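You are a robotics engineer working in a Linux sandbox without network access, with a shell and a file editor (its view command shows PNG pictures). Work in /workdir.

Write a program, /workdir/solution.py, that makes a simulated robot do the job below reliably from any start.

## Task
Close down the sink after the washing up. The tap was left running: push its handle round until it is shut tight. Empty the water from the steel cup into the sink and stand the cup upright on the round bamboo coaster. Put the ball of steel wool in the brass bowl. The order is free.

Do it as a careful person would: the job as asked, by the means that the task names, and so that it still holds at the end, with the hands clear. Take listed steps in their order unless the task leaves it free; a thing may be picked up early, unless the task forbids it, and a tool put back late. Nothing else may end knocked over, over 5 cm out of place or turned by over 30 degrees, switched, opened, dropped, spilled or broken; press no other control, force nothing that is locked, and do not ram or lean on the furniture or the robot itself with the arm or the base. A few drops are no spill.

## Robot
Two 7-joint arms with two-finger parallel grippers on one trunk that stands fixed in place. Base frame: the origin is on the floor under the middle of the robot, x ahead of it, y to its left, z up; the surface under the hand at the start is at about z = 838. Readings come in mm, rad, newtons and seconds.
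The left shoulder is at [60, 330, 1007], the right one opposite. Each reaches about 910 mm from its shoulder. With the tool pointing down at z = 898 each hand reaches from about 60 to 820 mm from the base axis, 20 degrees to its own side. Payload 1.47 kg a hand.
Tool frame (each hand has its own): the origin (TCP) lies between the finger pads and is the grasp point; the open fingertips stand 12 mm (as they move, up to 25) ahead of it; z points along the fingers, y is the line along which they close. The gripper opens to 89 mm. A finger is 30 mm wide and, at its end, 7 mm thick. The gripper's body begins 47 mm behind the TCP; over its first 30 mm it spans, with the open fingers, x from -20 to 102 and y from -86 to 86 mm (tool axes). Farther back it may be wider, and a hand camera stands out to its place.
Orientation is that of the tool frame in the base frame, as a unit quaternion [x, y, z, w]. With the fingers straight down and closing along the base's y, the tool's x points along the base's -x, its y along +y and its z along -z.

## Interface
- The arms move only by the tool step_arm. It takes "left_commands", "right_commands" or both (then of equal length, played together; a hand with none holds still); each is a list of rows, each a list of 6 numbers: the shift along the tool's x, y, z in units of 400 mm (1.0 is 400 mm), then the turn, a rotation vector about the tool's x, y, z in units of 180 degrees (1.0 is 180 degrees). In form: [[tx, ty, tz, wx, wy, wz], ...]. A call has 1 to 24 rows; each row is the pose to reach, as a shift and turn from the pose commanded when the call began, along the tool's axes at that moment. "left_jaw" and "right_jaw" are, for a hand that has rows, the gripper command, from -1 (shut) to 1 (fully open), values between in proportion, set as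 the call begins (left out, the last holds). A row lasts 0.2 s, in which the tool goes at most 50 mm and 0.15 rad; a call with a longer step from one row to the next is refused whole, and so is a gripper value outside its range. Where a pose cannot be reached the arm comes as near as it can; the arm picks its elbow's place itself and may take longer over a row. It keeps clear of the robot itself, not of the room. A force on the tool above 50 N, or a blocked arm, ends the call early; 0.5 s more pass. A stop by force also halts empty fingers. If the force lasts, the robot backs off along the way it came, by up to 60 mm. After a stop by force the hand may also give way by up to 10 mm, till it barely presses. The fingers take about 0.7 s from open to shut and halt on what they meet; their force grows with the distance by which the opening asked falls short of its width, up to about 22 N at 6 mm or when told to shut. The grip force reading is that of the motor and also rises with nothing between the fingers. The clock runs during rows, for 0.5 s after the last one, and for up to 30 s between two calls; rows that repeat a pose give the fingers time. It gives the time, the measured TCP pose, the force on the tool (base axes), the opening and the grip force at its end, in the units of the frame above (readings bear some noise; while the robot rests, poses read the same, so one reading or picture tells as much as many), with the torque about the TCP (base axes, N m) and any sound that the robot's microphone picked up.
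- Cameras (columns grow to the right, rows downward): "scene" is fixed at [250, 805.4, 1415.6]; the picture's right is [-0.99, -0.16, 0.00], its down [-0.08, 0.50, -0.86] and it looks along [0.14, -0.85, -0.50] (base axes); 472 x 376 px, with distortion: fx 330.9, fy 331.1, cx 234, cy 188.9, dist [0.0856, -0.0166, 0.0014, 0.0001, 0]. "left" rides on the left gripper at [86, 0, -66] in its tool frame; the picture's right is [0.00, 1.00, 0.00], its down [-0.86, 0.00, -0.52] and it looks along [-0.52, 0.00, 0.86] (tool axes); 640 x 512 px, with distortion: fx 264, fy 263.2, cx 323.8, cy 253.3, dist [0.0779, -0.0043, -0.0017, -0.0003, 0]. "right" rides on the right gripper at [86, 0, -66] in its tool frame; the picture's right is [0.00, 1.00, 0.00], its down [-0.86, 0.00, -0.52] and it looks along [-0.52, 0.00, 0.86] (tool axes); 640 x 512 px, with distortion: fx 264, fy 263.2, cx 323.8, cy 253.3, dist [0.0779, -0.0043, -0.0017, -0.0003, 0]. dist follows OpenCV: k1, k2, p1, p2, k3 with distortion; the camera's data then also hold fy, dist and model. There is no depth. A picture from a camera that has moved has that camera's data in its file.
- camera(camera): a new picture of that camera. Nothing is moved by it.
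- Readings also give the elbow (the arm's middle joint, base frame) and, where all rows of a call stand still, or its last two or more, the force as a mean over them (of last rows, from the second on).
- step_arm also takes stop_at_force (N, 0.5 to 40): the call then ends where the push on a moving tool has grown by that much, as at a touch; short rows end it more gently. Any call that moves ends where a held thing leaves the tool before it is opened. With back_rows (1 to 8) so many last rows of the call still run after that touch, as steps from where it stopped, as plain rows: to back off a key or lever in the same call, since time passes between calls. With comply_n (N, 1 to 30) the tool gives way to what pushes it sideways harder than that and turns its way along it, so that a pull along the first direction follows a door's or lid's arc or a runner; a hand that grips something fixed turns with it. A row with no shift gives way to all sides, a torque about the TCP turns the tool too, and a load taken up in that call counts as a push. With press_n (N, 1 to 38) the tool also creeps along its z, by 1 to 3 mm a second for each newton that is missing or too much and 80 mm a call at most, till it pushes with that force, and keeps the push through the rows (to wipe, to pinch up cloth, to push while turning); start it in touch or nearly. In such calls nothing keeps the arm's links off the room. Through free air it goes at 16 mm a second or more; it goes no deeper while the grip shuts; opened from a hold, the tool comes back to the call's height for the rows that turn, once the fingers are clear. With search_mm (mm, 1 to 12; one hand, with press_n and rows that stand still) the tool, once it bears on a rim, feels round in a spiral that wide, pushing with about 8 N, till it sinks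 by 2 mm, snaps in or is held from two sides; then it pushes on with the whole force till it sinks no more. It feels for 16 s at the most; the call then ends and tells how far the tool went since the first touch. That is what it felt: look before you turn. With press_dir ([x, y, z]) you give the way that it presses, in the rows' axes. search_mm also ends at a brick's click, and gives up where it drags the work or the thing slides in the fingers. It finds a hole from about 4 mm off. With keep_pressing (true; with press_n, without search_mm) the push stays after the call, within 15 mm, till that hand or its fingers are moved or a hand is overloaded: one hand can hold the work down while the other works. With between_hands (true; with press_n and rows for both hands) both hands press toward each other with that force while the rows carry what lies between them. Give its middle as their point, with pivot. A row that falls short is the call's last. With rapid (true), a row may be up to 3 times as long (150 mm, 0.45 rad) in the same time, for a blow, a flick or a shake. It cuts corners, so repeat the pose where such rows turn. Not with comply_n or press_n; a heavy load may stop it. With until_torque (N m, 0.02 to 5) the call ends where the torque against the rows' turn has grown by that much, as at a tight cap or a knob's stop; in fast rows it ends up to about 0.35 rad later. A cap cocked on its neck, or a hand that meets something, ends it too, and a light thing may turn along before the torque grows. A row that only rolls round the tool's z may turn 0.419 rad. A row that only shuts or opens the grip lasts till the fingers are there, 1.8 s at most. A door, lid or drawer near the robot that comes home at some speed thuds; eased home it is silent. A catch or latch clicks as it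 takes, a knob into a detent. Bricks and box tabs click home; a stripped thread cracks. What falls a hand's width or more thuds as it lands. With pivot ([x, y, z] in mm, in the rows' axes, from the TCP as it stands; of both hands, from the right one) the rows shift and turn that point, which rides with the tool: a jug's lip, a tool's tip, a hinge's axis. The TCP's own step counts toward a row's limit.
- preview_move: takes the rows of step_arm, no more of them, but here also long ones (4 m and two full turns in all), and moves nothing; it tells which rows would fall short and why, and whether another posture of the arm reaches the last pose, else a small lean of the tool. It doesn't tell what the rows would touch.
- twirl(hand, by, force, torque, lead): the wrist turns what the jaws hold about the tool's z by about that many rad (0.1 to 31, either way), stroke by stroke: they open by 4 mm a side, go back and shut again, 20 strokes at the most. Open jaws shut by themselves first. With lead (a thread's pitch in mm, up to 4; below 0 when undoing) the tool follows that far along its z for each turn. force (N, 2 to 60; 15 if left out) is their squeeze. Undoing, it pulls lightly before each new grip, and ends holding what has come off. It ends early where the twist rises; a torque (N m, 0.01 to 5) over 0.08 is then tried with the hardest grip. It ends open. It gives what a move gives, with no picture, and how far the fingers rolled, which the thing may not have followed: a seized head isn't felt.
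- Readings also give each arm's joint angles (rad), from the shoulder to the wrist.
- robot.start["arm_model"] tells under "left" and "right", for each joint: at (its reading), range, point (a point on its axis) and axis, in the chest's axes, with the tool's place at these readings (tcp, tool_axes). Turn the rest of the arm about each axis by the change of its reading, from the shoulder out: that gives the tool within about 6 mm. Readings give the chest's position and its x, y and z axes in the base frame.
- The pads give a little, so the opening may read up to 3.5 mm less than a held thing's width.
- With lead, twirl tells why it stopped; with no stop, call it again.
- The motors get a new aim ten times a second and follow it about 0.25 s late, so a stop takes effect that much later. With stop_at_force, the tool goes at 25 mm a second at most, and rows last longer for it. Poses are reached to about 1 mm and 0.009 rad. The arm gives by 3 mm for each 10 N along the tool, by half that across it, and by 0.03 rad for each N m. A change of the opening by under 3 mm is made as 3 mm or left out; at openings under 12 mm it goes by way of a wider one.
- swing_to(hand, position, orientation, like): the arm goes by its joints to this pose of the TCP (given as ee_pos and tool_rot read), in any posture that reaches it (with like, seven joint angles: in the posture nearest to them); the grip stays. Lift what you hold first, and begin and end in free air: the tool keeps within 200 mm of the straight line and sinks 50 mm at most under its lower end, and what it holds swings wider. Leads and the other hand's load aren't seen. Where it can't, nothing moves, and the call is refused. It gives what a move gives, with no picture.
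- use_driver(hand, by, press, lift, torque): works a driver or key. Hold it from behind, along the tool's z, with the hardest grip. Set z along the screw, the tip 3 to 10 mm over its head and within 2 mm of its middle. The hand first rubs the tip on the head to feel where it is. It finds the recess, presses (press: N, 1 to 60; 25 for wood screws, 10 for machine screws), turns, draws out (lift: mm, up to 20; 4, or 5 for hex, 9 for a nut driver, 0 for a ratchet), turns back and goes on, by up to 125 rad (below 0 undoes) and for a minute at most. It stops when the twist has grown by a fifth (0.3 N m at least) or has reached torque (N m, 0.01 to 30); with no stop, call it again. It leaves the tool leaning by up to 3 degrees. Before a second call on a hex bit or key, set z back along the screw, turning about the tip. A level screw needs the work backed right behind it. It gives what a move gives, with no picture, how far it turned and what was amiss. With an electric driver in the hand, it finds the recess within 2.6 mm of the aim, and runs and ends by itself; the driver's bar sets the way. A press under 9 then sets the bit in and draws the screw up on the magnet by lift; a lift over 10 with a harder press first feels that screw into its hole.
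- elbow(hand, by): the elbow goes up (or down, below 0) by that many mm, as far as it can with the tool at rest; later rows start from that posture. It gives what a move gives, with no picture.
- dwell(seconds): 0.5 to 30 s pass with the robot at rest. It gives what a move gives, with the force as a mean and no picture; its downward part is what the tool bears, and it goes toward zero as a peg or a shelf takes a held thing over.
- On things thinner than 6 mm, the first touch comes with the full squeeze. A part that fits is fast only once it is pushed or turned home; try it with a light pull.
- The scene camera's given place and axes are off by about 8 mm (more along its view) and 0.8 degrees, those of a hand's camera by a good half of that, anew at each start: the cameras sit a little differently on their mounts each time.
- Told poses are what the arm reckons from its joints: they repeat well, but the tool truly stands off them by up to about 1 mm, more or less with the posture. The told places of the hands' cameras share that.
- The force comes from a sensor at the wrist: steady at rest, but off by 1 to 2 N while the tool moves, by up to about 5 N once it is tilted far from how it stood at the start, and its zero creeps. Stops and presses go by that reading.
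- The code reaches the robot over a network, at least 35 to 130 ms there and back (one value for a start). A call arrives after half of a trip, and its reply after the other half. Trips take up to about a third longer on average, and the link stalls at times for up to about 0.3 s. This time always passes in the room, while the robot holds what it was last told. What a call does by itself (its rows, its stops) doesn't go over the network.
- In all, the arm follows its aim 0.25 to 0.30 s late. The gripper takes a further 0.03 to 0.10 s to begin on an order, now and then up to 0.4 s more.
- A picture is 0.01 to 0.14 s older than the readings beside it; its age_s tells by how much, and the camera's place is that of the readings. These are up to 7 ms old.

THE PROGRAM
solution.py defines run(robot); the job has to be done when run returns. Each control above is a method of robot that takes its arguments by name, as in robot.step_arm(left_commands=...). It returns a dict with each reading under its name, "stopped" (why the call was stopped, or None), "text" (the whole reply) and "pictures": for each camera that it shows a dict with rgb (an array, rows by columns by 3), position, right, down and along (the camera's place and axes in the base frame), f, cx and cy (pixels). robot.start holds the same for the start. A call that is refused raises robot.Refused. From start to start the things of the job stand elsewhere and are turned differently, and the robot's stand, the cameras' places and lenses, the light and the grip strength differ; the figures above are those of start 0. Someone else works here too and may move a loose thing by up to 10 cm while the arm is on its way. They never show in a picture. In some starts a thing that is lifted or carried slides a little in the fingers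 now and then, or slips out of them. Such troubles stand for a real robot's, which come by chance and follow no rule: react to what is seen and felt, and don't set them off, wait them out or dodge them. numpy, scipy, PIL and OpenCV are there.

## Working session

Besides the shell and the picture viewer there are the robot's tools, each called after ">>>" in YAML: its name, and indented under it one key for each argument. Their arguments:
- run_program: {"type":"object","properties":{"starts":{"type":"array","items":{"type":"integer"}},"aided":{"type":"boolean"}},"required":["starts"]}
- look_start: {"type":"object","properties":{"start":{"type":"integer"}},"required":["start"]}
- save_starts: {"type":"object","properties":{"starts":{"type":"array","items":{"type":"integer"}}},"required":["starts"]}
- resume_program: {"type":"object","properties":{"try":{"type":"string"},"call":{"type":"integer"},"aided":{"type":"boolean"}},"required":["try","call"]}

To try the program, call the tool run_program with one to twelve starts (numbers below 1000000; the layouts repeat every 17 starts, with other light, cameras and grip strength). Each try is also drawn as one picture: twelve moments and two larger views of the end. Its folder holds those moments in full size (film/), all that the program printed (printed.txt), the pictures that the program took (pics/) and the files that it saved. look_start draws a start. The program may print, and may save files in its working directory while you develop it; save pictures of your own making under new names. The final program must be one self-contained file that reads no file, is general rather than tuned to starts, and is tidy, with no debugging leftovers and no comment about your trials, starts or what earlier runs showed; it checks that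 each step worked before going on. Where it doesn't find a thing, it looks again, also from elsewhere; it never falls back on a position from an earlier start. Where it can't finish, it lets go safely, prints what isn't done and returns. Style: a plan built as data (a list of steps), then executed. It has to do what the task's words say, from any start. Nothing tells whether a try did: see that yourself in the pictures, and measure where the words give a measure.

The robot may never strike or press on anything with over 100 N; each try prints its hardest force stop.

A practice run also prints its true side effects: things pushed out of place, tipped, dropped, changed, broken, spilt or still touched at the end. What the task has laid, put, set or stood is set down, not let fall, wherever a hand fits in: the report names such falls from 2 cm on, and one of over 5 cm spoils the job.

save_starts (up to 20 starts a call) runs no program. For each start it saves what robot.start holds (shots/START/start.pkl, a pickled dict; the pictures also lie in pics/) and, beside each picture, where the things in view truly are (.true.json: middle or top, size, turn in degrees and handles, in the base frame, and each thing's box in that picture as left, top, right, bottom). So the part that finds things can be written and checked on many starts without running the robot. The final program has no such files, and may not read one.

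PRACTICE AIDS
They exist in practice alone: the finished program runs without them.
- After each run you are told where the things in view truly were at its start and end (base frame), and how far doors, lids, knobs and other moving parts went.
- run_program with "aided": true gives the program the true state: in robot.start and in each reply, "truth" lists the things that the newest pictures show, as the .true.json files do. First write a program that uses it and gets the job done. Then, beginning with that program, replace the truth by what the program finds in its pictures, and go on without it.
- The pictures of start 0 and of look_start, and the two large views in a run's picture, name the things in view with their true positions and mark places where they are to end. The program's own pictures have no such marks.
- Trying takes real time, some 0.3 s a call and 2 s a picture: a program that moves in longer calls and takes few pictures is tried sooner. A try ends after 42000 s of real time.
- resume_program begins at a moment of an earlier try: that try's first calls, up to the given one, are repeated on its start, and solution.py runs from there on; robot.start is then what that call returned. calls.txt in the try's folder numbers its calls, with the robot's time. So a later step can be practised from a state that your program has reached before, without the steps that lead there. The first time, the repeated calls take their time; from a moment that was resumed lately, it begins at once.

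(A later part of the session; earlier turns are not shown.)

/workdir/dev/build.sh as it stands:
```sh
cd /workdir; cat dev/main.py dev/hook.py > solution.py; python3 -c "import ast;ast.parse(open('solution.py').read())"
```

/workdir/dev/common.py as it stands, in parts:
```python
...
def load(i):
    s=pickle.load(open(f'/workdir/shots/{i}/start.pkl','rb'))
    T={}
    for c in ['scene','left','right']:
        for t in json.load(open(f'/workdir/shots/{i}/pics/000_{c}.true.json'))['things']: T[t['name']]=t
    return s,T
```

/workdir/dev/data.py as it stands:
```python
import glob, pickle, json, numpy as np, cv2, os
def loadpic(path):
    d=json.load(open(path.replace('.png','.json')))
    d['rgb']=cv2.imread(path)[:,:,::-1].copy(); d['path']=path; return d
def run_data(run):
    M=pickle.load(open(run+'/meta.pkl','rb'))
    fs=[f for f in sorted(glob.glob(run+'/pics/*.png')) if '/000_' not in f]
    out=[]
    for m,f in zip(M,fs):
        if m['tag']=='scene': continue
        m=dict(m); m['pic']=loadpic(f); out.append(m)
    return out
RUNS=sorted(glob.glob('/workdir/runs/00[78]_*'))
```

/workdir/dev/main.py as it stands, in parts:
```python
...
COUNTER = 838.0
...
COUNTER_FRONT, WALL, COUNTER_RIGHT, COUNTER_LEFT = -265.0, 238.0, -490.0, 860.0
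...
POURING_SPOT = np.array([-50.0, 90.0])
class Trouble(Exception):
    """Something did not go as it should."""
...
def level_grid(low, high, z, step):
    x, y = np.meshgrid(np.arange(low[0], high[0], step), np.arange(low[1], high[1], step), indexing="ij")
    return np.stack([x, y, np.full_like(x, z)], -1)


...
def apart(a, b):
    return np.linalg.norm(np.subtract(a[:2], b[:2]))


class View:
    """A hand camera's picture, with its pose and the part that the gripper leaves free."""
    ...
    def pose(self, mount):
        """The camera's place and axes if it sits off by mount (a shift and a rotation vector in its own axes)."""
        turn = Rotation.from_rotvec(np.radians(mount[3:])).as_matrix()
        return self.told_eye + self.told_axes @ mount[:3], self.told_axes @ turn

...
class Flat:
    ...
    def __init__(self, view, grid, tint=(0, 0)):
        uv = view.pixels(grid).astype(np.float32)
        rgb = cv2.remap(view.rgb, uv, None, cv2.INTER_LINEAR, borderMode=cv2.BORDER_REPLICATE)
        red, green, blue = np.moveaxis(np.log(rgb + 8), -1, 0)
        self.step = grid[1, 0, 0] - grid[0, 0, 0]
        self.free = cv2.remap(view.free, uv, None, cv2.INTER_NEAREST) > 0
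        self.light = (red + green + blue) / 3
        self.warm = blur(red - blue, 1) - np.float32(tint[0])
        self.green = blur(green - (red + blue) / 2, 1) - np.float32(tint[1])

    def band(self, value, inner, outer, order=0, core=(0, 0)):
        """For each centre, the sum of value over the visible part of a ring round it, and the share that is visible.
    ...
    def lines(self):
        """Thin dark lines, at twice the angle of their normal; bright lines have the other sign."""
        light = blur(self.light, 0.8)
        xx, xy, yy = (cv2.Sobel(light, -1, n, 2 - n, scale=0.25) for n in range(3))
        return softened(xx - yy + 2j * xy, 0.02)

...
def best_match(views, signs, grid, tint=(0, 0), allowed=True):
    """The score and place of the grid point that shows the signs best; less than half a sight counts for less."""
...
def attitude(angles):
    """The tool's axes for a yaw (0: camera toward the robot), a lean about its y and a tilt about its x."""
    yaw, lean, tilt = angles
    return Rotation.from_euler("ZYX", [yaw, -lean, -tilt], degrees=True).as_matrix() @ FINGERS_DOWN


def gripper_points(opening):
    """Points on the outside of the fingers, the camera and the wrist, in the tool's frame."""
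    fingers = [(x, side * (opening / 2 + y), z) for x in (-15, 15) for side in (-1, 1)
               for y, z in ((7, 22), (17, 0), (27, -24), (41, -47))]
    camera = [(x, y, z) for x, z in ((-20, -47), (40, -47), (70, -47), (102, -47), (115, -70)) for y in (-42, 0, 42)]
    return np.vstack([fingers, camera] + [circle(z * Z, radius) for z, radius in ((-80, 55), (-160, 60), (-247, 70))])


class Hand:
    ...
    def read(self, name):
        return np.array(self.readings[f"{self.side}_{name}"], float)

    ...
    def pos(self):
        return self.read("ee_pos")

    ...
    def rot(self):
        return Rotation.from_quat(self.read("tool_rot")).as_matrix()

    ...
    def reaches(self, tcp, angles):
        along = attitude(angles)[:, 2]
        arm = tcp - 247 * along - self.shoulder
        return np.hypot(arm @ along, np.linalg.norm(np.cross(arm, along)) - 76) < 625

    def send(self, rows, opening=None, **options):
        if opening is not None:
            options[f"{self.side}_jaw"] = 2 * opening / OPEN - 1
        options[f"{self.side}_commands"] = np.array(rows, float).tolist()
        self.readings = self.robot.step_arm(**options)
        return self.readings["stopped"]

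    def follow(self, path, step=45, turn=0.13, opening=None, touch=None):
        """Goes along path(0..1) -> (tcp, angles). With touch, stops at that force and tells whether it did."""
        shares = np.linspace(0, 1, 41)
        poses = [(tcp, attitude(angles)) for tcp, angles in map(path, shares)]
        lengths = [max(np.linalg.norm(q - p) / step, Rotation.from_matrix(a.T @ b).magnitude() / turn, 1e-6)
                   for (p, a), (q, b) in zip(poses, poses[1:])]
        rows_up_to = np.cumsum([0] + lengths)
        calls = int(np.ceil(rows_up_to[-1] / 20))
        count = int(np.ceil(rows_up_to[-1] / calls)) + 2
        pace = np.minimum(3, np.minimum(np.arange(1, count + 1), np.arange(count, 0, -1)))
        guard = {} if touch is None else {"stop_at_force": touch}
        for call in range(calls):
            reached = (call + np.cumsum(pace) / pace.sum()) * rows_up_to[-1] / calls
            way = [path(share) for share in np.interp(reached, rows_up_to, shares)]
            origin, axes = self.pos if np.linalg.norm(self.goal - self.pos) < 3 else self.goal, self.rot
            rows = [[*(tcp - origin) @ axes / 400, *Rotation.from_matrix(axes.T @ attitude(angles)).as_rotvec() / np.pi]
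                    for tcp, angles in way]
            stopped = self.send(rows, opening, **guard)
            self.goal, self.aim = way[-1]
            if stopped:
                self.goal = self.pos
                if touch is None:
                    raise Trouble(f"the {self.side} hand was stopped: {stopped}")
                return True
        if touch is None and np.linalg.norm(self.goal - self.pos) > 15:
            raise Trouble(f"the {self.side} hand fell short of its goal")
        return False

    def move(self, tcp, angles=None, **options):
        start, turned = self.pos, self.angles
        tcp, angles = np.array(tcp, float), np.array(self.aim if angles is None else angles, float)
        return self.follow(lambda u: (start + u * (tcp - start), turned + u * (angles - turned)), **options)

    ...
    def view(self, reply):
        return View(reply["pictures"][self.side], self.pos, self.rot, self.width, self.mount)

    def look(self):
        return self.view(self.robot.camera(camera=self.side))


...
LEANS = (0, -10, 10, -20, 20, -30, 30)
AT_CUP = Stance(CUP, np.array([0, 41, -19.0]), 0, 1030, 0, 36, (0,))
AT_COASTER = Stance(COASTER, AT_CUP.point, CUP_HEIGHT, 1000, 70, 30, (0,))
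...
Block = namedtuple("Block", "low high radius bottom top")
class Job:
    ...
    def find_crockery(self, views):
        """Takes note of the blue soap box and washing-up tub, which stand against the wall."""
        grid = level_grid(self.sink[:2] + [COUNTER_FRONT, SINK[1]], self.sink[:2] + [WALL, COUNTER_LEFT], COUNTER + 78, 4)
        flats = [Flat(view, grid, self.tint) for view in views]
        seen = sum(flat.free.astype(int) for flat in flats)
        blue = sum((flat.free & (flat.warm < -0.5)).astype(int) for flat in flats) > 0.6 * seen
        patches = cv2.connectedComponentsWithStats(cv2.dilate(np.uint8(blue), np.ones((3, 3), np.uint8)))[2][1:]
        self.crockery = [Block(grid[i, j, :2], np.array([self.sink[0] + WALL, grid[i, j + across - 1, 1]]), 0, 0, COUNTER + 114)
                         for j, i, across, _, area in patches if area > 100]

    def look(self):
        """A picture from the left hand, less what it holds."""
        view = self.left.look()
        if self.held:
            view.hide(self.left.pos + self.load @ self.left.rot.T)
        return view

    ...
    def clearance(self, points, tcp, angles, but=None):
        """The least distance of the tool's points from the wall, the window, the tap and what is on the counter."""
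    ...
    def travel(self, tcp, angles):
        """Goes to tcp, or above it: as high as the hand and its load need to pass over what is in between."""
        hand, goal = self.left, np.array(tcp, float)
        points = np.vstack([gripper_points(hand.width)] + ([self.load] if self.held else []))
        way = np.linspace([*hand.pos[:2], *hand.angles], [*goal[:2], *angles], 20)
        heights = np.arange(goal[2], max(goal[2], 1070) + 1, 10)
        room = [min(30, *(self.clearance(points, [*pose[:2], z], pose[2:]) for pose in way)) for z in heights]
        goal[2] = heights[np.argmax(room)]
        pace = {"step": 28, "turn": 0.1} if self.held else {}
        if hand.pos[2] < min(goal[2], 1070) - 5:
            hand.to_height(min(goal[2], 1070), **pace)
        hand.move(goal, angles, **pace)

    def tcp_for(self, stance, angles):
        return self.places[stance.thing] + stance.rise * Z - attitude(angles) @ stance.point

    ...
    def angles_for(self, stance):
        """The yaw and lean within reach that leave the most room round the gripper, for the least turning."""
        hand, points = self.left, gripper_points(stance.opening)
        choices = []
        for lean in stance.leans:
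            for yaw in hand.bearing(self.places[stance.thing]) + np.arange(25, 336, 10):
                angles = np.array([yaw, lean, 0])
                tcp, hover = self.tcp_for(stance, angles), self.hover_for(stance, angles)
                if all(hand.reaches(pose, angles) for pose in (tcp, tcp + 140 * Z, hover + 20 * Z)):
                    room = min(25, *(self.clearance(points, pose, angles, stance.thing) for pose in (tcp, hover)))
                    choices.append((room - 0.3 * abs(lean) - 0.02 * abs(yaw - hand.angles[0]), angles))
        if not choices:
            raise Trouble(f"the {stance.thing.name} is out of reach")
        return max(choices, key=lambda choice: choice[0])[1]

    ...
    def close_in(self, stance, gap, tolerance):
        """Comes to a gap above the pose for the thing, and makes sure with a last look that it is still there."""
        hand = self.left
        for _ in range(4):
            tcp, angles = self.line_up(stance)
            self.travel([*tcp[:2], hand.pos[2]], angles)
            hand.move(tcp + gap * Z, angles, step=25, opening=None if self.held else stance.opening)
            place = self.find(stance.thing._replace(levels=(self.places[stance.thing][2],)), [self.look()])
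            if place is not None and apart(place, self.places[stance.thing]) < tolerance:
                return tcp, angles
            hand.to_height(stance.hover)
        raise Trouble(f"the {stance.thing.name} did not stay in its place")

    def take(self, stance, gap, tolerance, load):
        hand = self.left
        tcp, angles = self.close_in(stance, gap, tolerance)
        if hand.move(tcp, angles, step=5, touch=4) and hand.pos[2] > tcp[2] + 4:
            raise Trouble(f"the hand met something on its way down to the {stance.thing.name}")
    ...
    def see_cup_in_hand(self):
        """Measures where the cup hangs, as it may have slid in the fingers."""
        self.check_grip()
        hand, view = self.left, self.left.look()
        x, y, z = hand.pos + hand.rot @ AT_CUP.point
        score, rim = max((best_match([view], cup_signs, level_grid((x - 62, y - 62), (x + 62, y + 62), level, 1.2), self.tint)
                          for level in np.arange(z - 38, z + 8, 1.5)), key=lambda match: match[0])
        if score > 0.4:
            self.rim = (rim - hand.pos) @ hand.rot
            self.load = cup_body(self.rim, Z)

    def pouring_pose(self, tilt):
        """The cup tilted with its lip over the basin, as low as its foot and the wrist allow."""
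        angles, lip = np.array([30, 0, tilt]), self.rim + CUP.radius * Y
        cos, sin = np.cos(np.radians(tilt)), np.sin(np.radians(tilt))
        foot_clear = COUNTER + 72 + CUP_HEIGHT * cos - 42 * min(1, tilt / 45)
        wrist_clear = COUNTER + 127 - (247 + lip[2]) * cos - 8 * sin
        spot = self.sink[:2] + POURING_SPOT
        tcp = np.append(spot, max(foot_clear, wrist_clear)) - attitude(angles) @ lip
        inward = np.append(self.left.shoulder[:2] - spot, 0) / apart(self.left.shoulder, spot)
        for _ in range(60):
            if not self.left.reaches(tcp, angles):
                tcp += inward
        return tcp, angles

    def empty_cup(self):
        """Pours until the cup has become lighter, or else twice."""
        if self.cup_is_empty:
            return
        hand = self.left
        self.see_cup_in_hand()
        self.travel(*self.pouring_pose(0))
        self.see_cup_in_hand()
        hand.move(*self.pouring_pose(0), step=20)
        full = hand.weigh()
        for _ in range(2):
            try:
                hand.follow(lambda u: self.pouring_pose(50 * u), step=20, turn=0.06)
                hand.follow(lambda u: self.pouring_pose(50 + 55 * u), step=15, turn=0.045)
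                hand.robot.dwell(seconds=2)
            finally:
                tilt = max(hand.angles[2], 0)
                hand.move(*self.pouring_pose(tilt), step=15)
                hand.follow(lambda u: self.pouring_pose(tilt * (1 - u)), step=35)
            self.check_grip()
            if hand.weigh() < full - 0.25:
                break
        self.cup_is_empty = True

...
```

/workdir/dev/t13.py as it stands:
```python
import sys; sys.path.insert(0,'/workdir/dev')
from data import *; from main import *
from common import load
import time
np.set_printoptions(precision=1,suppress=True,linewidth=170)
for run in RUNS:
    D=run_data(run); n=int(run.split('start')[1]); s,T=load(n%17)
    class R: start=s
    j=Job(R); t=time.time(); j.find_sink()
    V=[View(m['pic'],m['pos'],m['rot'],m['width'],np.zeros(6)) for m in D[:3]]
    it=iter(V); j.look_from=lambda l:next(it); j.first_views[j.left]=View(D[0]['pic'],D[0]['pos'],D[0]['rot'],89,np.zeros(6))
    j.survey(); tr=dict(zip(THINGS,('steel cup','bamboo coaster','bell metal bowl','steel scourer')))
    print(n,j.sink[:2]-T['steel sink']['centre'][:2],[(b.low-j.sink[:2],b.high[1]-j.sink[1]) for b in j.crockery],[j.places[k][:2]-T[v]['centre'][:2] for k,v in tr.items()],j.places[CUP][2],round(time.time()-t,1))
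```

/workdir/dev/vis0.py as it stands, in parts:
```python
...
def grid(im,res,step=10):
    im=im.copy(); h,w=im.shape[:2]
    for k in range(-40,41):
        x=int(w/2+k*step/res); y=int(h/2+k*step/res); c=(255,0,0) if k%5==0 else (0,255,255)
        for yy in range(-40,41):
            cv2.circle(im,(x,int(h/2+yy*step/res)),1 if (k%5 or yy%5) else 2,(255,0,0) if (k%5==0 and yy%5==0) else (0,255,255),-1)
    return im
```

```bash
cd /workdir && python3 - <<'E'
s=open('dev/main.py').read()
a=s.index('        patches = cv2.connectedComponentsWithStats'); b=s.index('    def look(self):\n        """A picture from the left hand')
s=s[:a]+'''        self.crockery = []
        for j, i, across, deep, area in cv2.connectedComponentsWithStats(np.uint8(blue))[2][1:]:
            if area > 80:
                goes_on = np.mean(seen[i:i + deep, j + across - 1:j + across + 3] == 0) > 0.4
                far_corner = (self.sink[0] + WALL, grid[i, -1 if goes_on else j + across - 1, 1])
                self.crockery.append(Block(grid[i, j, :2], np.array(far_corner), 0, 0, COUNTER + 114))

'''+s[b:]
open('dev/main.py','w').write(s)
E
python3 dev/t13.py | sed 's/array//g; s/np.float64//g' | cut -c1-90; sh dev/build.sh
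```

```text
12 [-1. -3.] [(([-17., 526.]), (858.0)), (([115., 290.]), (430.0))] [([-2.5,  0. ]), ([-1.
7 [1. 0.] [(([-21., 518.]), (858.0)), (([115., 290.]), (430.0))] [([-1.,  1.]), ([ 1.5, -1
9 [-1. -2.] [(([-17., 526.]), (858.0)), (([119., 294.]), (430.0))] [([0.5, 0.5]), ([0., 1.
18 [1. 0.] [(([-21., 522.]), (858.0)), (([115., 294.]), (430.0))] [([0., 0.]), ([0., 1.]),
19 [ 1. -1.] [(([-21., 522.]), (858.0)), (([115., 294.]), (430.0))] [([0., 0.]), ([0.5, 0.
20 [2. 1.] [(([-25., 522.]), (858.0)), (([115., 290.]), (430.0))] [([-0.5, -0.5]), ([-0.5,
21 [ 3. -2.] [(([-21., 522.]), (858.0)), (([115., 294.]), (430.0))] [([0.5, 0. ]), ([ 1.5,
22 [-1. -3.] [(([-17., 526.]), (858.0)), (([119., 290.]), (430.0))] [([-1., -1.]), ([ 0.5,
23 [1. 0.] [(([-21., 522.]), (858.0)), (([115., 290.]), (430.0))] [([-1.,  0.]), ([ 1., -1
25 [1. 0.] [(([-21., 522.]), (858.0)), (([115., 290.]), (430.0))] [([-1.5,  0. ]), ([-0.5,
27 [2. 0.] [(([-21., 522.]), (858.0)), (([115., 294.]), (430.0))] [([0.5, 0. ]), ([ 0.5, -
```

>>> run_program:
  starts: [28,30]

```text
start 28: the program ran to its end; ended at 117 s after 68 calls; force stops 0; side effects: steel mug is still touched; picture: runs/009_start28/film.png
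truly, at the start (base frame, mm): kitchen tap middle [745.0, -212.0, 1033.0], turned to 55.0 degrees (shut 0.0, open 90.0); steel cup middle [352.0, 107.0, 891.0], turned 100.0 degrees; steel sink middle [560.0, -205.0, 755.0], turned -90.0 degrees; bamboo coaster middle [477.0, 272.0, 841.0], turned 80.0 degrees; steel scourer middle [680.0, 288.0, 855.0], turned 82.0 degrees; bell metal bowl middle [486.0, 403.0, 861.0], turned 120.0 degrees; kitchen left window bolt middle [771.0, 82.0, 1128.0], slid to 32.0 (shut 0.0, open 32.0); kitchen right window bolt middle [771.0, -21.0, 1128.0], slid to 32.0 (shut 0.0, open 32.0)
truly, at the end (base frame, mm): kitchen tap middle [742.0, -205.0, 1033.0], turned to -0.0 degrees (shut 0.0, open 90.0); steel cup middle [349.0, 105.0, 1017.0], turned 103.0 degrees; steel sink middle [560.0, -205.0, 755.0], turned -90.0 degrees; bamboo coaster middle [477.0, 272.0, 841.0], turned 80.0 degrees; steel scourer middle [680.0, 288.0, 855.0], turned 82.0 degrees; bell metal bowl middle [486.0, 403.0, 861.0], turned 120.0 degrees; kitchen light switch middle [141.0, -694.0, 1262.0], turned to 22.0 degrees (shut 0.0, open 22.0); yard light switch middle [109.0, -694.0, 1264.0], turned to 0.0 degrees (shut 0.0, open 22.0); exhaust fan switch middle [77.0, -694.0, 1264.0], turned to 0.0 degrees (shut 0.0, open 22.0); wash shed light switch middle [45.0, -694.0, 1262.0], turned to 22.0 degrees (shut 0.0, open 22.0); sponge middle [738.0, 155.0, 938.0]; kitchen left window bolt middle [771.0, 82.0, 1128.0], slid to 32.0 (shut 0.0, open 32.0); dish soap dispenser middle [738.0, 155.0, 882.0], turned -90.0 degrees; kitchen right window bolt middle [771.0, -21.0, 1128.0], slid to 32.0 (shut 0.0, open 32.0)
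truly, parts that move: kitchen tap turns from 0 (shut) to 90 (open) degrees: 55 at the start, -0 to 55 on the way, -0 at the end; kitchen left window bolt slides from 0 (shut) to 32 (open) mm: 32 at the start, 32 to 32 on the way, 32 at the end; kitchen right window bolt slides from 0 (shut) to 32 (open) mm: 32 at the start, 32 to 32 on the way, 32 at the end; kitchen right window turns from 0 (shut) to 85 (open) degrees: 0 at the start, 0 to 0 on the way, 0 at the end; kitchen light switch turns from 0 (shut) to 22 (open) degrees: 22 at the start, 22 to 22 on the way, 22 at the end; yard light switch turns from 0 (shut) to 22 (open) degrees: 0 at the start, 0 to 0 on the way, 0 at the end; exhaust fan switch turns from 0 (shut) to 22 (open) degrees: 0 at the start, 0 to 0 on the way, 0 at the end; wash shed light switch turns from 0 (shut) to 22 (open) degrees: 22 at the start, 22 to 22 on the way, 22 at the end
Trouble: the left hand fell short of its goal.
Trouble: the left hand fell short of its goal.
Trouble: the left hand fell short of its goal.
Trouble: the left hand fell short of its goal.
Trouble: the left hand fell short of its goal.
Trouble: the left hand fell short of its goal.
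Trouble: the left hand fell short of its goal.
Trouble: the left hand fell short of its goal.
Trouble: the left hand fell short of its goal.
Trouble: the left hand fell short of its goal.
Trouble: the left hand fell short of its goal.
Trouble: the left hand fell short of its goal.
Trouble: the left hand fell short of its goal.
Trouble: the left hand fell short of its goal.
Trouble: the left hand fell short of its goal.
Trouble: the left hand fell short of its goal.
Trouble: the left hand fell short of its goal.
Not done: empty the cup and stand it on the coaster; put the steel wool in the bowl.

start 30: the program ran to its end; ended at 168 s after 91 calls; force stops 0; side effects: none; picture: runs/009_start30/film.png
truly, at the start (base frame, mm): kitchen tap middle [695.0, -262.0, 1033.0], turned to 55.0 degrees (shut 0.0, open 90.0); steel cup middle [370.0, 50.0, 891.0], turned -90.0 degrees; steel sink middle [510.0, -255.0, 755.0], turned -90.0 degrees; bamboo coaster middle [310.0, 171.0, 841.0], turned 122.0 degrees; steel scourer middle [486.0, 97.0, 855.0], turned -12.0 degrees; bell metal bowl middle [410.0, 311.0, 861.0], turned 44.0 degrees; kitchen left window bolt middle [721.0, 32.0, 1128.0], slid to 32.0 (shut 0.0, open 32.0); kitchen right window bolt middle [721.0, -71.0, 1128.0], slid to 32.0 (shut 0.0, open 32.0); sponge middle [688.0, 105.0, 938.0]; dish soap dispenser middle [688.0, 105.0, 882.0], turned -90.0 degrees; white mug middle [577.0, 370.0, 887.0], turned 80.0 degrees
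truly, at the end (base frame, mm): kitchen tap middle [692.0, -255.0, 1033.0], turned to -0.0 degrees (shut 0.0, open 90.0); steel cup middle [312.0, 171.0, 897.0], turned -70.0 degrees; steel sink middle [510.0, -255.0, 755.0], turned -90.0 degrees; bamboo coaster middle [310.0, 171.0, 841.0], turned 122.0 degrees; steel scourer middle [408.0, 309.0, 865.0], turned -86.0 degrees; bell metal bowl middle [410.0, 311.0, 861.0], turned 45.0 degrees; white mug middle [577.0, 370.0, 887.0], turned 80.0 degrees; sponge middle [688.0, 105.0, 938.0]; kitchen left window bolt middle [721.0, 32.0, 1128.0], slid to 32.0 (shut 0.0, open 32.0); dish soap dispenser middle [688.0, 105.0, 882.0], turned -90.0 degrees; white mug middle [674.0, 358.0, 887.0], turned -50.0 degrees; white mug middle [570.0, 491.0, 887.0], turned 90.0 degrees; kitchen right window bolt middle [721.0, -71.0, 1128.0], slid to 32.0 (shut 0.0, open 32.0)
truly, parts that move: kitchen tap turns from 0 (shut) to 90 (open) degrees: 55 at the start, -0 to 55 on the way, -0 at the end; kitchen left window bolt slides from 0 (shut) to 32 (open) mm: 32 at the start, 32 to 32 on the way, 32 at the end; kitchen right window bolt slides from 0 (shut) to 32 (open) mm: 32 at the start, 32 to 32 on the way, 32 at the end; kitchen right window turns from 0 (shut) to 85 (open) degrees: 0 at the start, 0 to 0 on the way, 0 at the end
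All done.
```

```bash
cd /workdir && cut -c1-190 runs/009_start28/log.txt | head -90
```

```text
   picture 0
   picture 1
2.8 l 10 [ 454.7  325.5 1119.6] [ 54.5 -18.2  -0.1] w 88.8 F [ 0.2  0.  -0.1]    
   picture 2
6.0 l 12 [ 454.7  134.  1109.6] [123.8 -15.    0. ] w 88.8 F [ 0.5  0.2 -0.4]    
   picture 3
10.2 l 17 [ 425.5  245.8 1109.9] [18.7 -8.1  0.1] w 88.8 F [ 0.5  0.1 -0.2]    
   picture 4
   sink [ 561. -205.    0.] tint [3.3 0.4] mount [-3.9 -1.3 -7.7 -0.3 -0.1  0.9] [(array([-21., 522.]), array([238., 858.])), (array([115., 290.]), array([238., 430.]))]
     find steel cup 3 0.80 [351.5 107.5 943. ] 
     find bamboo coaster 3 0.92 [476. 271. 844.] 
     find brass bowl 3 0.86 [486.5 400.  884. ] 
     find steel wool 3 0.68 [680. 286. 862.] 
15.8 r 17 [ 430.8 -254.7 1130. ] [110.   -9.9  -0.1] w 88.8 F [-0.4 -0.3 -0.4]    
   picture 5
19.0 r 12 [ 440.9 -305.  1119.9] [180.2 -31.    0.1] w 88.8 F [-0.3  0.  -0.1]    
   picture 6
21.3 r 8 [ 622.1 -165.3 1075.1] [169.8 -55.   -0.2] w 88.8 F [-0.4 -0.6 -0.2] jaw 89.0   
   picture 7
24.3 r 9 [ 621.6 -305.4 1044.7] [215.5 -55.2  -0.3] w 88.8 F [-0.2  0.1 -0.5] jaw 89.0   
   picture 8
26.3 r 6 [ 666.2 -220.6 1105. ] [189.8 -49.7  -0.1] w 88.8 F [-0.2 -0.8 -0.2] jaw 89.0   
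   picture 9
   tap [ 749.5 -203.  1040.5] 59.0 mount [-4.6 -1.8 -0.7  0.2 -0.2  0.1]
29.4 r 7 [ 703.6 -286.3 1092.3] [225.5 -55.2  -0.2] w 0.0 F [ 0.2 -0.2 -0.5] jaw 0   
33.3 r 14 [ 744.4 -245.7 1050.8] [224.8 -55.1  -0.1] w 0.0 F [ 0.9 -1.6  0.8]  6  
37.1 r 14 [ 705.6 -228.4 1051.5] [206.9 -54.6  -0.8] w 0.0 F [-0.7 -2.2  0.6]  20 stopped in row 14 (right hand): the forc 
38.5 r 4 [ 705.8 -237.7 1051.9] [206.9 -54.6  -0.8] w 0.0 F [ 0.2  0.1 -0.4]    
40.0 r 4 [ 647.1 -266.8 1097.5] [206.9 -54.6  -0.8] w 0.0 F [-0.2  0.4 -0.3]    
41.7 r 5 [ 664.5 -218.1 1105.7] [190.  -49.7   0.1] w 88.8 F [-0.5 -0.6  0.3] jaw 89.0   
   picture 10
43.7 r 6 [ 619.  -303.6 1045.4] [215.1 -55.3  -0.2] w 88.8 F [-0.3 -0.3 -1.1] jaw 89.0   
   picture 11
   tap [ 749.5 -204.  1040.5] -2.0 mount [-4.6 -1.8 -0.7  0.2 -0.2  0.1]
45.2 r 3 [ 598.9 -317.  1062.9] [215.2 -55.3  -0.4] w 88.8 F [ 0.6  0.  -0.5]    
48.1 r 11 [ 330.8 -495.8 1180.2] [179.9  -0.1  -0.2] w 88.8 F [-0.4 -0.2 -0.3] jaw 89.0   
   angles steel cup [17.6  0.   0. ] room 173
50.2 l 7 [ 363.9   68.9 1029.6] [17.6 -0.   0.1] w 88.8 F [ 0.4  0.2 -0.2]    
   picture 12
     find steel cup 1 0.72 [350. 106. 943.] 
     find bamboo coaster 1 0.50 [506. 478. 844.] NO
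     find brass bowl 1 0.42 [674.  131.5 884. ] NO
     find steel wool 1 0.62 [693.5 293.5 862. ] 
   angles steel cup [17.3  0.   0. ] room 175
51.9 l 3 [ 362.9   67.  1029.6] [17.7 -0.1 -0. ] w 88.8 F [ 0.2 -0.1 -0.4]    
53.6 l 5 [362.4  66.7 976.1] [17.7 -0.1 -0. ] w 35.5 F [ 0.2  0.1 -0.3] jaw 36   
   picture 13
     find steel cup 1 0.71 [350.  107.5 943. ] 
57.0 l 13 [362.6  67.3 923.9] [17.7 -0.1 -0. ] w 35.5 F [ 0.1  0.1 -0.3]  4  
58.8 l 4 [362.5  67.2 924.1] [17.7 -0.2 -0. ] w 7.6 F [-0.3 -0.6  1. ] jaw 0   
61.1 l 8 [ 362.1   66.4 1010.2] [17.7  0.2 -0.1] w 7.6 F [ 0.3 -0.3 -2.5]    
   picture 14
   rim [  2.2  40.8 -18.5] 0.58
64.5 l 12 [ 512.7 -145.6  997.3] [30.   0.2  0.5] w 7.6 F [ 0.2  0.1 -2.4]    
   picture 15
   rim [  2.7  40.3 -18.5] 0.63
66.2 l 3 [ 512.  -144.5  996.2] [30.  -0.2 -0.3] w 7.6 F [ 0.1  0.2 -2.4]    
   weigh 2.2
71.8 l 17 [ 547.3 -172.8  987.9] [29.6  0.2 49.7] w 7.6 F [ 0.3 -0.1 -2.3]    
75.1 l 13 [ 531.3 -145.3  986.8] [30.3 -0.1 77.5] w 7.6 F [ 0.5 -0.8 -2.3]    
78.4 l 13 [ 511.8 -109.6 1101.7] [ 29.9  -0.  105.2] w 7.6 F [ 1.  -0.9 -1.5]    
82.2 l 3 [ 510.5 -110.3 1103.3] [ 29.9  -0.  105.2] w 7.6 F [ 0.7 -0.4 -1.3]    
86.4 l 17 [ 513.2 -143.7  996.7] [30.3  0.2  0.2] w 7.6 F [ 0.5 -0.1 -1.4]    
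   weigh 1.3
   picture 16
   rim [ -0.7  43.8 -15.5] 0.62
   angles bamboo coaster [26.9  0.   0. ] room 65
89.6 l 5 [ 512.6 -144.2 1050.4] [29.8 -0.3  0.1] w 7.6 F [ 0.1  0.2 -1.3]    ['left hand out of reach, approached as far as the arm can: row 4 (row 4: the arm is stretched; short by 12.0 mm 
92.8 l 12 [361.3  67.5 980.6] [17.9  0.  -0.1] w 7.6 F [ 0.2  0.1 -1.5]    
   picture 17
     find steel cup 1 0.28 [323.  73. 943.] NO
94.9 l 6 [ 361.3   67.4 1050.8] [17.5  0.  -0.1] w 7.6 F [ 0.1 -0.1 -1.2]    
96.4 l 4 [361.3  67.  980.4] [17.5  0.  -0.1] w 7.6 F [-0.4 -0.2 -1.2]    
   picture 18
     find steel cup 1 0.29 [323.  73. 943.] NO
98.5 l 6 [ 361.2   67.5 1051.2] [17.5  0.  -0.1] w 7.6 F [ 0.  -0.1 -1.6]    
100.0 l 4 [361.4  66.8 980.7] [17.9  0.   0. ] w 7.6 F [ 0.   0.1 -1.4]    
   picture 19
     find steel cup 1 0.26 [324.5  73.  943. ] NO
102.1 l 6 [ 361.6   67.6 1051.5] [17.5 -0.   0.1] w 7.6 F [ 0.2  0.2 -1.8]    
103.6 l 4 [361.2  67.5 979.6] [17.5 -0.   0.1] w 7.6 F [ 0.   0.2 -0.9]    
   angles steel wool [ 91.7 -10.    0. ] room -12
105.0 l 3 [361.5  67.2 979.9] [17.9 -0.   0.1] w 7.6 F [ 0.3  0.1 -1.4]    
106.4 l 4 [361.6  66.9 980.3] [17.5  0.3 -0.2] w 7.6 F [ 0.3  0.2 -1.6]    
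   angles steel wool [ 91.7 -10.    0. ] room -12
107.8 l 3 [361.8  67.9 980.9] [17.5 -0.1  0.2] w 7.6 F [-0.3  0.  -1.6]    
109.2 l 4 [361.7  67.4 980.9] [17.9  0.1 -0.2] w 7.6 F [ 0.6  0.4 -1.6]    
   angles steel wool [ 91.7 -10.    0. ] room -12
110.6 l 3 [361.7  67.  980.2] [17.5 -0.3 -0.1] w 7.6 F [ 0.1  0.3 -1.5]    
112.0 l 4 [361.3  67.1 980.9] [17.5  0.1  0.2] w 7.6 F [ 0.3  0.1 -1.3]    
```

View /workdir/runs/009_start28/film.png

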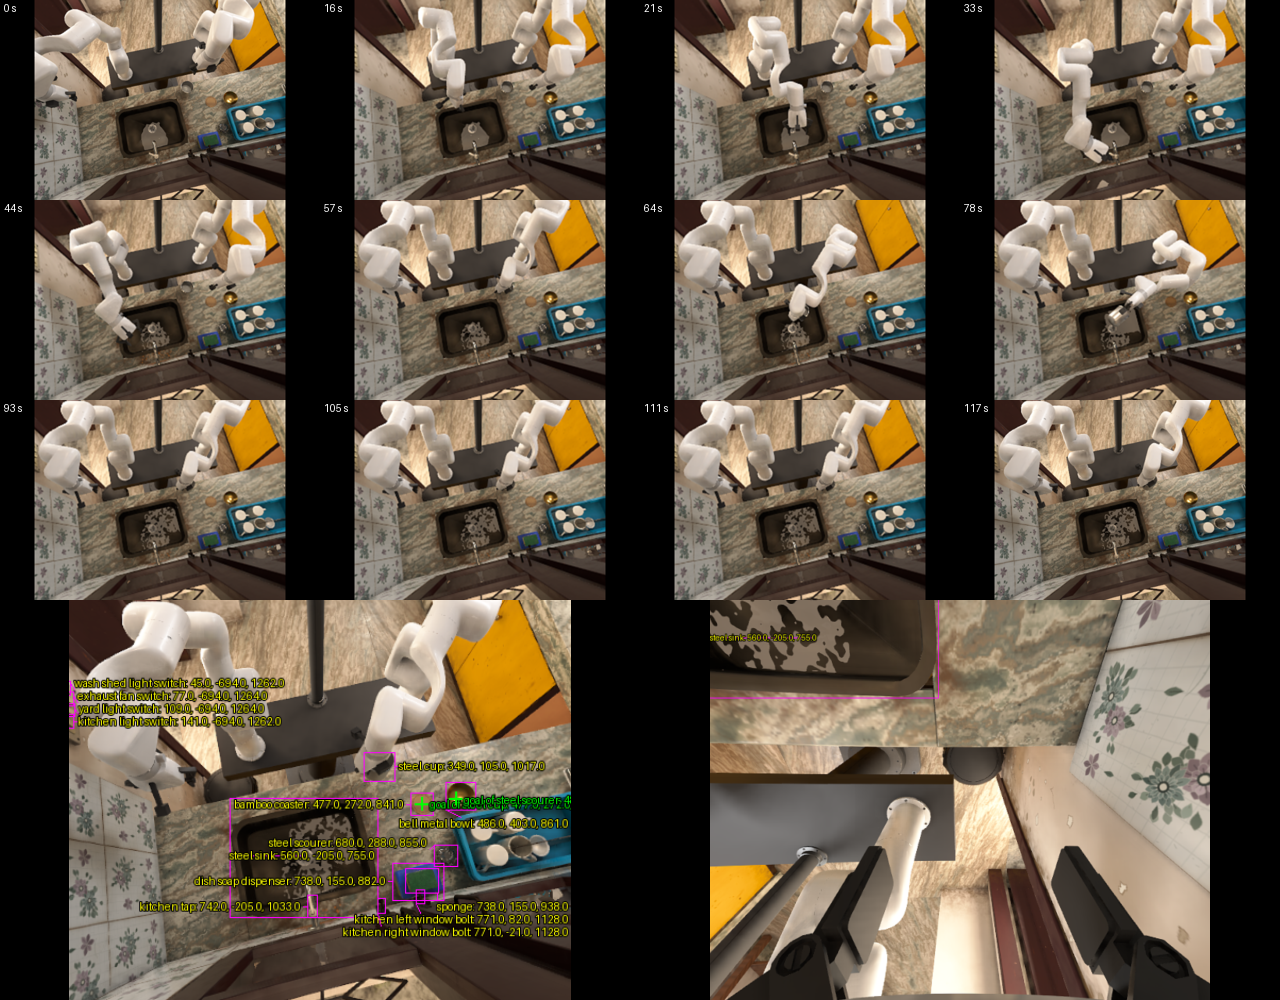

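```bash
cd /workdir && python3 - <<'E'
s=open('dev/main.py').read()
def rep(a,b):
    global s
    assert s.count(a)==1,(s.count(a),a); s=s.replace(a,b)
rep('''            origin, axes = self.pos if np.linalg.norm(self.goal - self.pos) < 3 else self.goal, self.rot
''','''            origin, axes = self.pos, self.rot
''')
rep('''            self.goal, self.aim = way[-1]
            if stopped:
                self.goal = self.pos
                if touch is None:
                    raise Trouble(f"the {self.side} hand was stopped: {stopped}")
                return True
        if touch is None and np.linalg.norm(self.goal - self.pos) > 15:
            raise Trouble(f"the {self.side} hand fell short of its goal")
        return False
''','''            self.goal, self.aim = way[-1]
            if stopped or np.linalg.norm(self.goal - self.pos) > 15:
                self.goal, self.aim = self.pos, self.angles
                if stopped and touch:
                    return True
                raise Trouble(f"the {self.side} hand did not get to its goal ({stopped or 'out of reach'})")
        return False
''')
a=s.index('        hand, goal = self.left, np.array(tcp, float)'); b=s.index('    def tcp_for(')
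s=s[:a]+'''        hand = self.left
        points = np.vstack([gripper_points(hand.width)] + ([self.load] if self.held else []))
        ways = []
        for z in np.arange(tcp[2], max(tcp[2], 1070) + 1, 10):
            goal = hand.within_reach([*tcp[:2], z], angles)
            for start in (hand.pos, hand.within_reach([*hand.pos[:2], max(hand.pos[2], min(z, 1070))], hand.angles)):
                poses = np.linspace([*start, *hand.angles], [*goal, *angles], 20)
                ways.append((min(30, *(self.clearance(points, pose[:3], pose[3:]) for pose in poses)), start, goal))
        _, start, goal = max(ways, key=lambda way: way[0])
        pace = {"step": 28, "turn": 0.1} if self.held else {}
        if start[2] > hand.pos[2]:
            hand.move(start, **pace)
        hand.move(goal, angles, **pace)

'''+s[b:]
rep('''    def send(self, rows''','''    def within_reach(self, tcp, angles):
        """The place tcp, drawn toward the shoulder as far as is needed to reach it."""
        tcp = np.array(tcp, float)
        while not self.reaches(tcp, angles) and apart(tcp, self.shoulder) > 300:
            tcp[:2] += (self.shoulder - tcp)[:2] / apart(tcp, self.shoulder)
        return tcp

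    def send(self, rows''')
a=s.index('        spot = self.sink[:2] + POURING_SPOT'); b=s.index('    def empty_cup(')
s=s[:a]+'''        spot = np.append(self.sink[:2] + POURING_SPOT, max(foot_clear, wrist_clear))
        return self.left.within_reach(spot - attitude(angles) @ lip, angles), angles

'''+s[b:]
rep('''        self.free = cv2.remap(view.free, uv, None, cv2.INTER_NEAREST) > 0
''','''        rays = grid - view.eye
        steep = np.hypot(rays[..., 0], rays[..., 1]) < -2.2 * rays[..., 2]
        self.free = (cv2.remap(view.free, uv, None, cv2.INTER_NEAREST) > 0) & steep
''')
a=s.index('        x, y, z = hand.pos + hand.rot @ AT_CUP.point'); b=s.index('        if score > 0.4:')
s=s[:a]+'''        usual, matches = hand.pos + hand.rot @ AT_CUP.point, []
        for slid in np.arange(-6, 38, 1.5):
            grid = level_grid(usual - 62, usual + 62, usual[2] - slid, 1.2)
            pinched = (abs((grid - usual) @ hand.rot[:, :2]) < (10, 2)).all(-1)
            matches.append(best_match([view], cup_signs, grid, self.tint, pinched))
        score, rim = max(matches, key=lambda match: match[0])
'''+s[b:]
open('dev/main.py','w').write(s)
E
sh dev/build.sh; tail -n +45 runs/009_start30/log.txt | cut -c1-150 | grep -v picture | sed 's/  */ /g'
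```

```text
50.5 l 3 [ 371.6 9.4 1030.1] [ 3. 0.1 -0.1] w 88.7 F [-0.2 0.4 -0.1] 
52.1 l 5 [372.8 9.1 975.5] [3. 0.2 0.3] w 36.0 F [-0.4 0.3 -0.1] jaw 36 
 find steel cup 1 0.54 [370. 50. 943.] 
55.5 l 13 [372.5 8.3 923.9] [ 3. 0.1 -0.2] w 36.0 F [-0.6 0.6 0.6] 4 
57.3 l 4 [372.6 8.5 924.2] [ 3. 0. -0.3] w 7.5 F [-0.2 1.3 1. ] jaw 0 
59.5 l 8 [ 371.9 9.7 1010.4] [3. 0.2 0.1] w 7.5 F [-0.2 0.5 -1.9] 
 rim [ 0.8 41.4 -18.5] 0.4
62.6 l 10 [ 467.1 -193.2 996.9] [29.8 -0.2 -0.1] w 7.5 F [ 0.1 0.6 -1.9] 
 rim [ 0.8 41.4 -18.5] 0.4
64.1 l 3 [ 467.8 -191.2 995.7] [29.8 -0.3 0.1] w 7.5 F [-0.3 0.2 -1.5] 
 weigh 1.4
69.6 l 17 [ 497.5 -224.5 989.3] [30.2 0.2 50.1] w 7.5 F [ 0.2 0.6 -1.8] 
73.0 l 13 [ 480.8 -196.3 987.1] [29.9 0. 77.6] w 7.5 F [ 0.3 0.6 -1.7] 
76.2 l 13 [ 460.2 -160.9 1104.1] [ 30.1 0. 105. ] w 7.5 F [-0.1 0.8 -0.6] 
80.0 l 3 [ 460.1 -160.9 1103.6] [ 30.1 0. 105. ] w 7.5 F [-0.1 0.7 -0.5] 
84.1 l 17 [ 468.2 -191.6 996.4] [30. -0.1 0.1] w 7.5 F [-0.1 0.5 -0.8] 
 weigh 1.1
 rim [ 0.8 41.4 -18.5] 0.4
 angles bamboo coaster [32.6 0. 0. ] room 109
89.7 l 16 [ 391.9 174.9 1000.6] [32.3 0. 0. ] w 6.1 F [ 0.1 0.2 -0.7] 
 find bamboo coaster 1 1.04 [310. 171.5 844. ] 
 find brass bowl 1 0.39 [626.5 98. 884. ] NO
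 find steel wool 1 0.83 [491.5 95. 862. ] 
 angles bamboo coaster [32.6 0. 0. ] room 109
 rim [ 2.8 40.4 -18.5] 0.43
92.1 l 5 [ 334.5 138.8 1000.4] [32.6 0.1 0. ] w 6.1 F [ 0.1 0.8 -0.7] 
93.5 l 4 [333.9 139.3 959.8] [32.8 0.1 0. ] w 6.1 F [ 0.1 0.4 -0.5] 
96.6 l 17 [334.3 138.7 932. ] [32.6 0.1 0. ] w 6.1 F [ 0. 0.2 -0.8] 2 stopped in row 13 (left hand): the force 
98.5 l 4 [334.3 138.8 931.9] [32.6 0.1 0. ] w 29.9 F [0.1 0.2 0.4] jaw 30 
100.3 l 6 [334.1 138.8 992.7] [32.6 0.1 0. ] w 29.9 F [0. 0.6 0.3] 
101.5 l 3 [ 334.6 138.9 1029.2] [32.7 -0.4 0. ] w 88.7 F [ 0. 0.4 -0.1] jaw 89.0 
 find steel cup 1 0.65 [311.5 170. 949. ] 
 find bamboo coaster 1 0.39 [451. 335. 844.] NO
 angles steel wool [36.4 0. 0. ] room 73
103.8 l 6 [ 492.3 95.3 1009.9] [36.4 0.2 -0.3] w 88.7 F [0.3 0.6 0. ] 
 find steel cup 1 0.32 [341.5 137. 943. ] NO
 find bamboo coaster 1 0.39 [412. 389. 844.] NO
 find brass bowl 1 0.57 [409. 303.5 884. ] NO
 find steel wool 1 0.89 [487. 98. 862.] 
 angles steel wool [36.5 0. 0. ] room 69
105.7 l 3 [ 486.6 97.6 1009.6] [36.3 -0.4 0.1] w 88.7 F [0. 0.5 0.5] 
107.5 l 6 [486.6 98.3 926.1] [36.8 0. 0.3] w 88.7 F [0.1 0.9 0.1] jaw 89.0 
 find steel wool 1 0.85 [487. 98. 862.] 
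110.9 l 13 [487.9 97.5 876.3] [36.3 0.2 -0.2] w 88.7 F [-0.1 0.7 0.3] 4 
112.8 l 4 [487.8 97.8 877.3] [36.3 0.3 -0.1] w 47.9 F [0.3 0.3 2.9] jaw 0 
115.2 l 9 [487. 98.1 979.6] [36.4 -0.1 -0.1] w 43.5 F [-0.3 0.8 -0.1] 
 angles brass bowl [321.4 0. 0. ] room 26
116.8 l 4 [ 487.3 98.2 1029.4] [36.4 -0.2 -0.2] w 43.5 F [0. 1. 0.2] 
121.2 l 19 [ 471. 159.5 1029.5] [131.4 -0.4 0. ] w 43.5 F [-0.1 0.9 -0.1] 
125.6 l 19 [ 456.2 221.2 1029.8] [226.7 -0.2 -0.2] w 43.5 F [-0.1 0.7 0.2] 
130.1 l 19 [ 440. 283.1 1029.4] [321.1 -0.1 0. ] w 41.5 F [-0.3 0.5 -0.3] 
 find steel cup 1 0.86 [313. 171.5 949. ] 
 find bamboo coaster 1 0.45 [401.5 323. 844. ] NO
 find brass bowl 1 0.96 [409. 309.5 884. ] 
 angles brass bowl [321.6 0. 0. ] room 26
132.1 l 4 [ 408.8 309.9 1029.1] [321.5 -0.1 0. ] w 41.5 F [0.1 1. 0. ] 
133.9 l 6 [409.5 309.7 940. ] [321.5 -0.1 0. ] w 41.5 F [-0.5 0.3 0.1] 
 find brass bowl 1 0.95 [409. 311. 884.] 
137.4 l 13 [409.6 309.3 909.3] [321.5 -0.1 0. ] w 41.5 F [-0.1 0.4 0.5] 1.5 
140.1 l 13 [409.8 308.7 887.8] [321.5 -0.1 0. ] w 41.5 F [-0.1 0.4 0.5] 1.5 stopped in row 11 (left hand): the force 
141.7 l 4 [409.2 309.1 898.5] [321.5 0.6 -0.1] w 41.5 F [-0.2 0.9 0.2] 
143.3 l 4 [409. 309. 898.3] [321.5 0.4 0.2] w 58.5 F [-0.4 0.7 0.1] jaw 58 
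144.7 l 4 [409.5 308.8 912.2] [321. -0. -0.1] w 58.5 F [-0.3 0.7 0.4] 
146.3 l 4 [409.5 308.8 912.2] [321. -0. -0.1] w 75.1 F [-0.3 0.7 0.4] jaw 75 
148.2 l 6 [409.9 308.1 972.3] [321.4 -0. -0.1] w 75.1 F [-0.4 0.4 0.3] 
149.6 l 4 [ 409.5 309.3 1030.2] [321.5 -0. -0.1] w 88.7 F [0.1 0.6 0.2] jaw 89.0 
 find brass bowl 1 0.83 [407.5 311. 884. ] 
 find steel wool 1 0.75 [410.5 309.5 872. ] 
151.1 l 3 [ 410. 308.2 1069.5] [321.4 -0. -0.1] w 88.7 F [0. 1.2 0. ] 
155.9 l 21 [ 406.3 287.5 1094.5] [182.9 -8.9 -0.2] w 88.7 F [0. 0.6 0.3] 
160.8 l 21 [ 401.9 265. 1119.6] [ 44.4 -17.8 -0. ] w 88.7 F [0.1 0.9 0.6] 
163.9 l 12 [ 402. 74.6 1111.3] [113.3 -15.2 -0.3] w 88.7 F [0.3 0.8 0.1] 
168.1 l 17 [ 372.3 184.8 1110.5] [ 7.1 -8. 0.1] w 88.7 F [0.2 0.6 0.5] 
 find steel cup 3 0.76 [311.5 170. 949. ] 
 find bamboo coaster 3 0.38 [317.5 167. 844. ] NO
 find brass bowl 3 0.78 [409. 308. 884.] 
 find steel wool 3 0.68 [409. 312.5 872. ] 
```

```bash
cd /workdir && cat > dev/t14.py <<'E'
import sys; sys.path.insert(0,'/workdir/dev')
from data import *; from main import *
np.set_printoptions(precision=1,suppress=True,linewidth=170)
MO=pickle.load(open('dev/mounts.pkl','rb'))
W=[]
for run in RUNS:
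    for m in run_data(run):
        if m['tag'] in('cup held','coaster look','coaster near'):
            W.append((View(m['pic'],m['pos'],m['rot'],m['width'],MO[run,'left']),m))
for step,r0,r1 in [(1.2,42.5,44),(1.6,42.5,44),(2,42.5,44),(2.5,42.5,44),(2,42,44.5)]:
    sg=lambda f:[(1.0,f.band(-f.lines(),r0,r1,2))]
    out=[]
    for v,m in W:
        usual=m['pos']+m['rot']@AT_CUP.point; ms=[]
        for slid in np.arange(-9,38,1.5):
            g=level_grid(usual-62,usual+62,usual[2]-slid,step); p=(abs((g-usual)@m['rot'][:,:2])<(10,2.5)).all(-1)
            ms.append(best_match([v],sg,g,(0,0),p))
        s,rim=max(ms,key=lambda m:m[0]); t=np.array(m['truth']['steel cup']['centre'])+[0,0,52.5]
        out.append([s*10,*((rim-t)@m['rot']),10*max([x[0] for x in ms if abs(x[1][2]-rim[2])>8])])
    out=np.array(out); print(step,r0,*np.percentile(out,[0,10,50,90,100],0).T)
E
python3 dev/t14.py
```

```text
1.2 42.5 [3.5 3.7 5.2 6.5 7.9] [-2.1 -1.6  0.1  1.6  2.9] [-2.  -0.3  1.7  4.   4.6] [-1.7 -0.4  1.4  2.9  4.2] [1.2 1.5 2.2 2.7 3.3]
1.6 42.5 [3.6 3.9 5.6 6.6 8.1] [-2.1 -1.3  0.6  1.9  3.8] [-1.3 -0.   1.5  4.   4.5] [-1.8 -1.   1.1  2.8  3.7] [1.4 1.7 2.1 2.9 3.2]
2 42.5 [3.3 3.7 5.7 6.8 8.1] [-2.9 -1.   0.8  2.6  3.3] [-0.4  0.3  2.3  3.4  3.8] [-0.4  0.   1.1  2.7  5.1] [1.5 1.7 2.4 2.9 3.4]
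2.5 42.5 [3.7 4.  5.5 6.9 8.2] [-4.  -2.   0.9  2.2  3.9] [-0.5  0.2  2.6  4.2  4.4] [-1.2 -0.4  1.3  4.1  4.6] [1.2 1.4 2.4 3.1 3.7]
2 42 [3.1 3.6 5.5 6.5 7.8] [-2.9 -1.   0.8  2.7  3.3] [-1.4 -0.1  2.2  3.4  3.8] [-1.4 -0.3  0.8  2.7  5.1] [1.4 1.6 2.2 2.8 3.2]
```

```bash
cd /workdir && python3 - <<'E'
s=open('dev/main.py').read()
def rep(a,b):
    global s
    assert s.count(a)==1,(s.count(a),a); s=s.replace(a,b)
rep("if score > 0.4:","if score > 0.3:")
rep("np.array([0, 41, -19.0])","np.array([0, 40.5, -19.0])")
rep("0.02 * abs(yaw","0.03 * abs(yaw")
open('dev/main.py','w').write(s)
E
sh dev/build.sh
```

```text
(no output)
```

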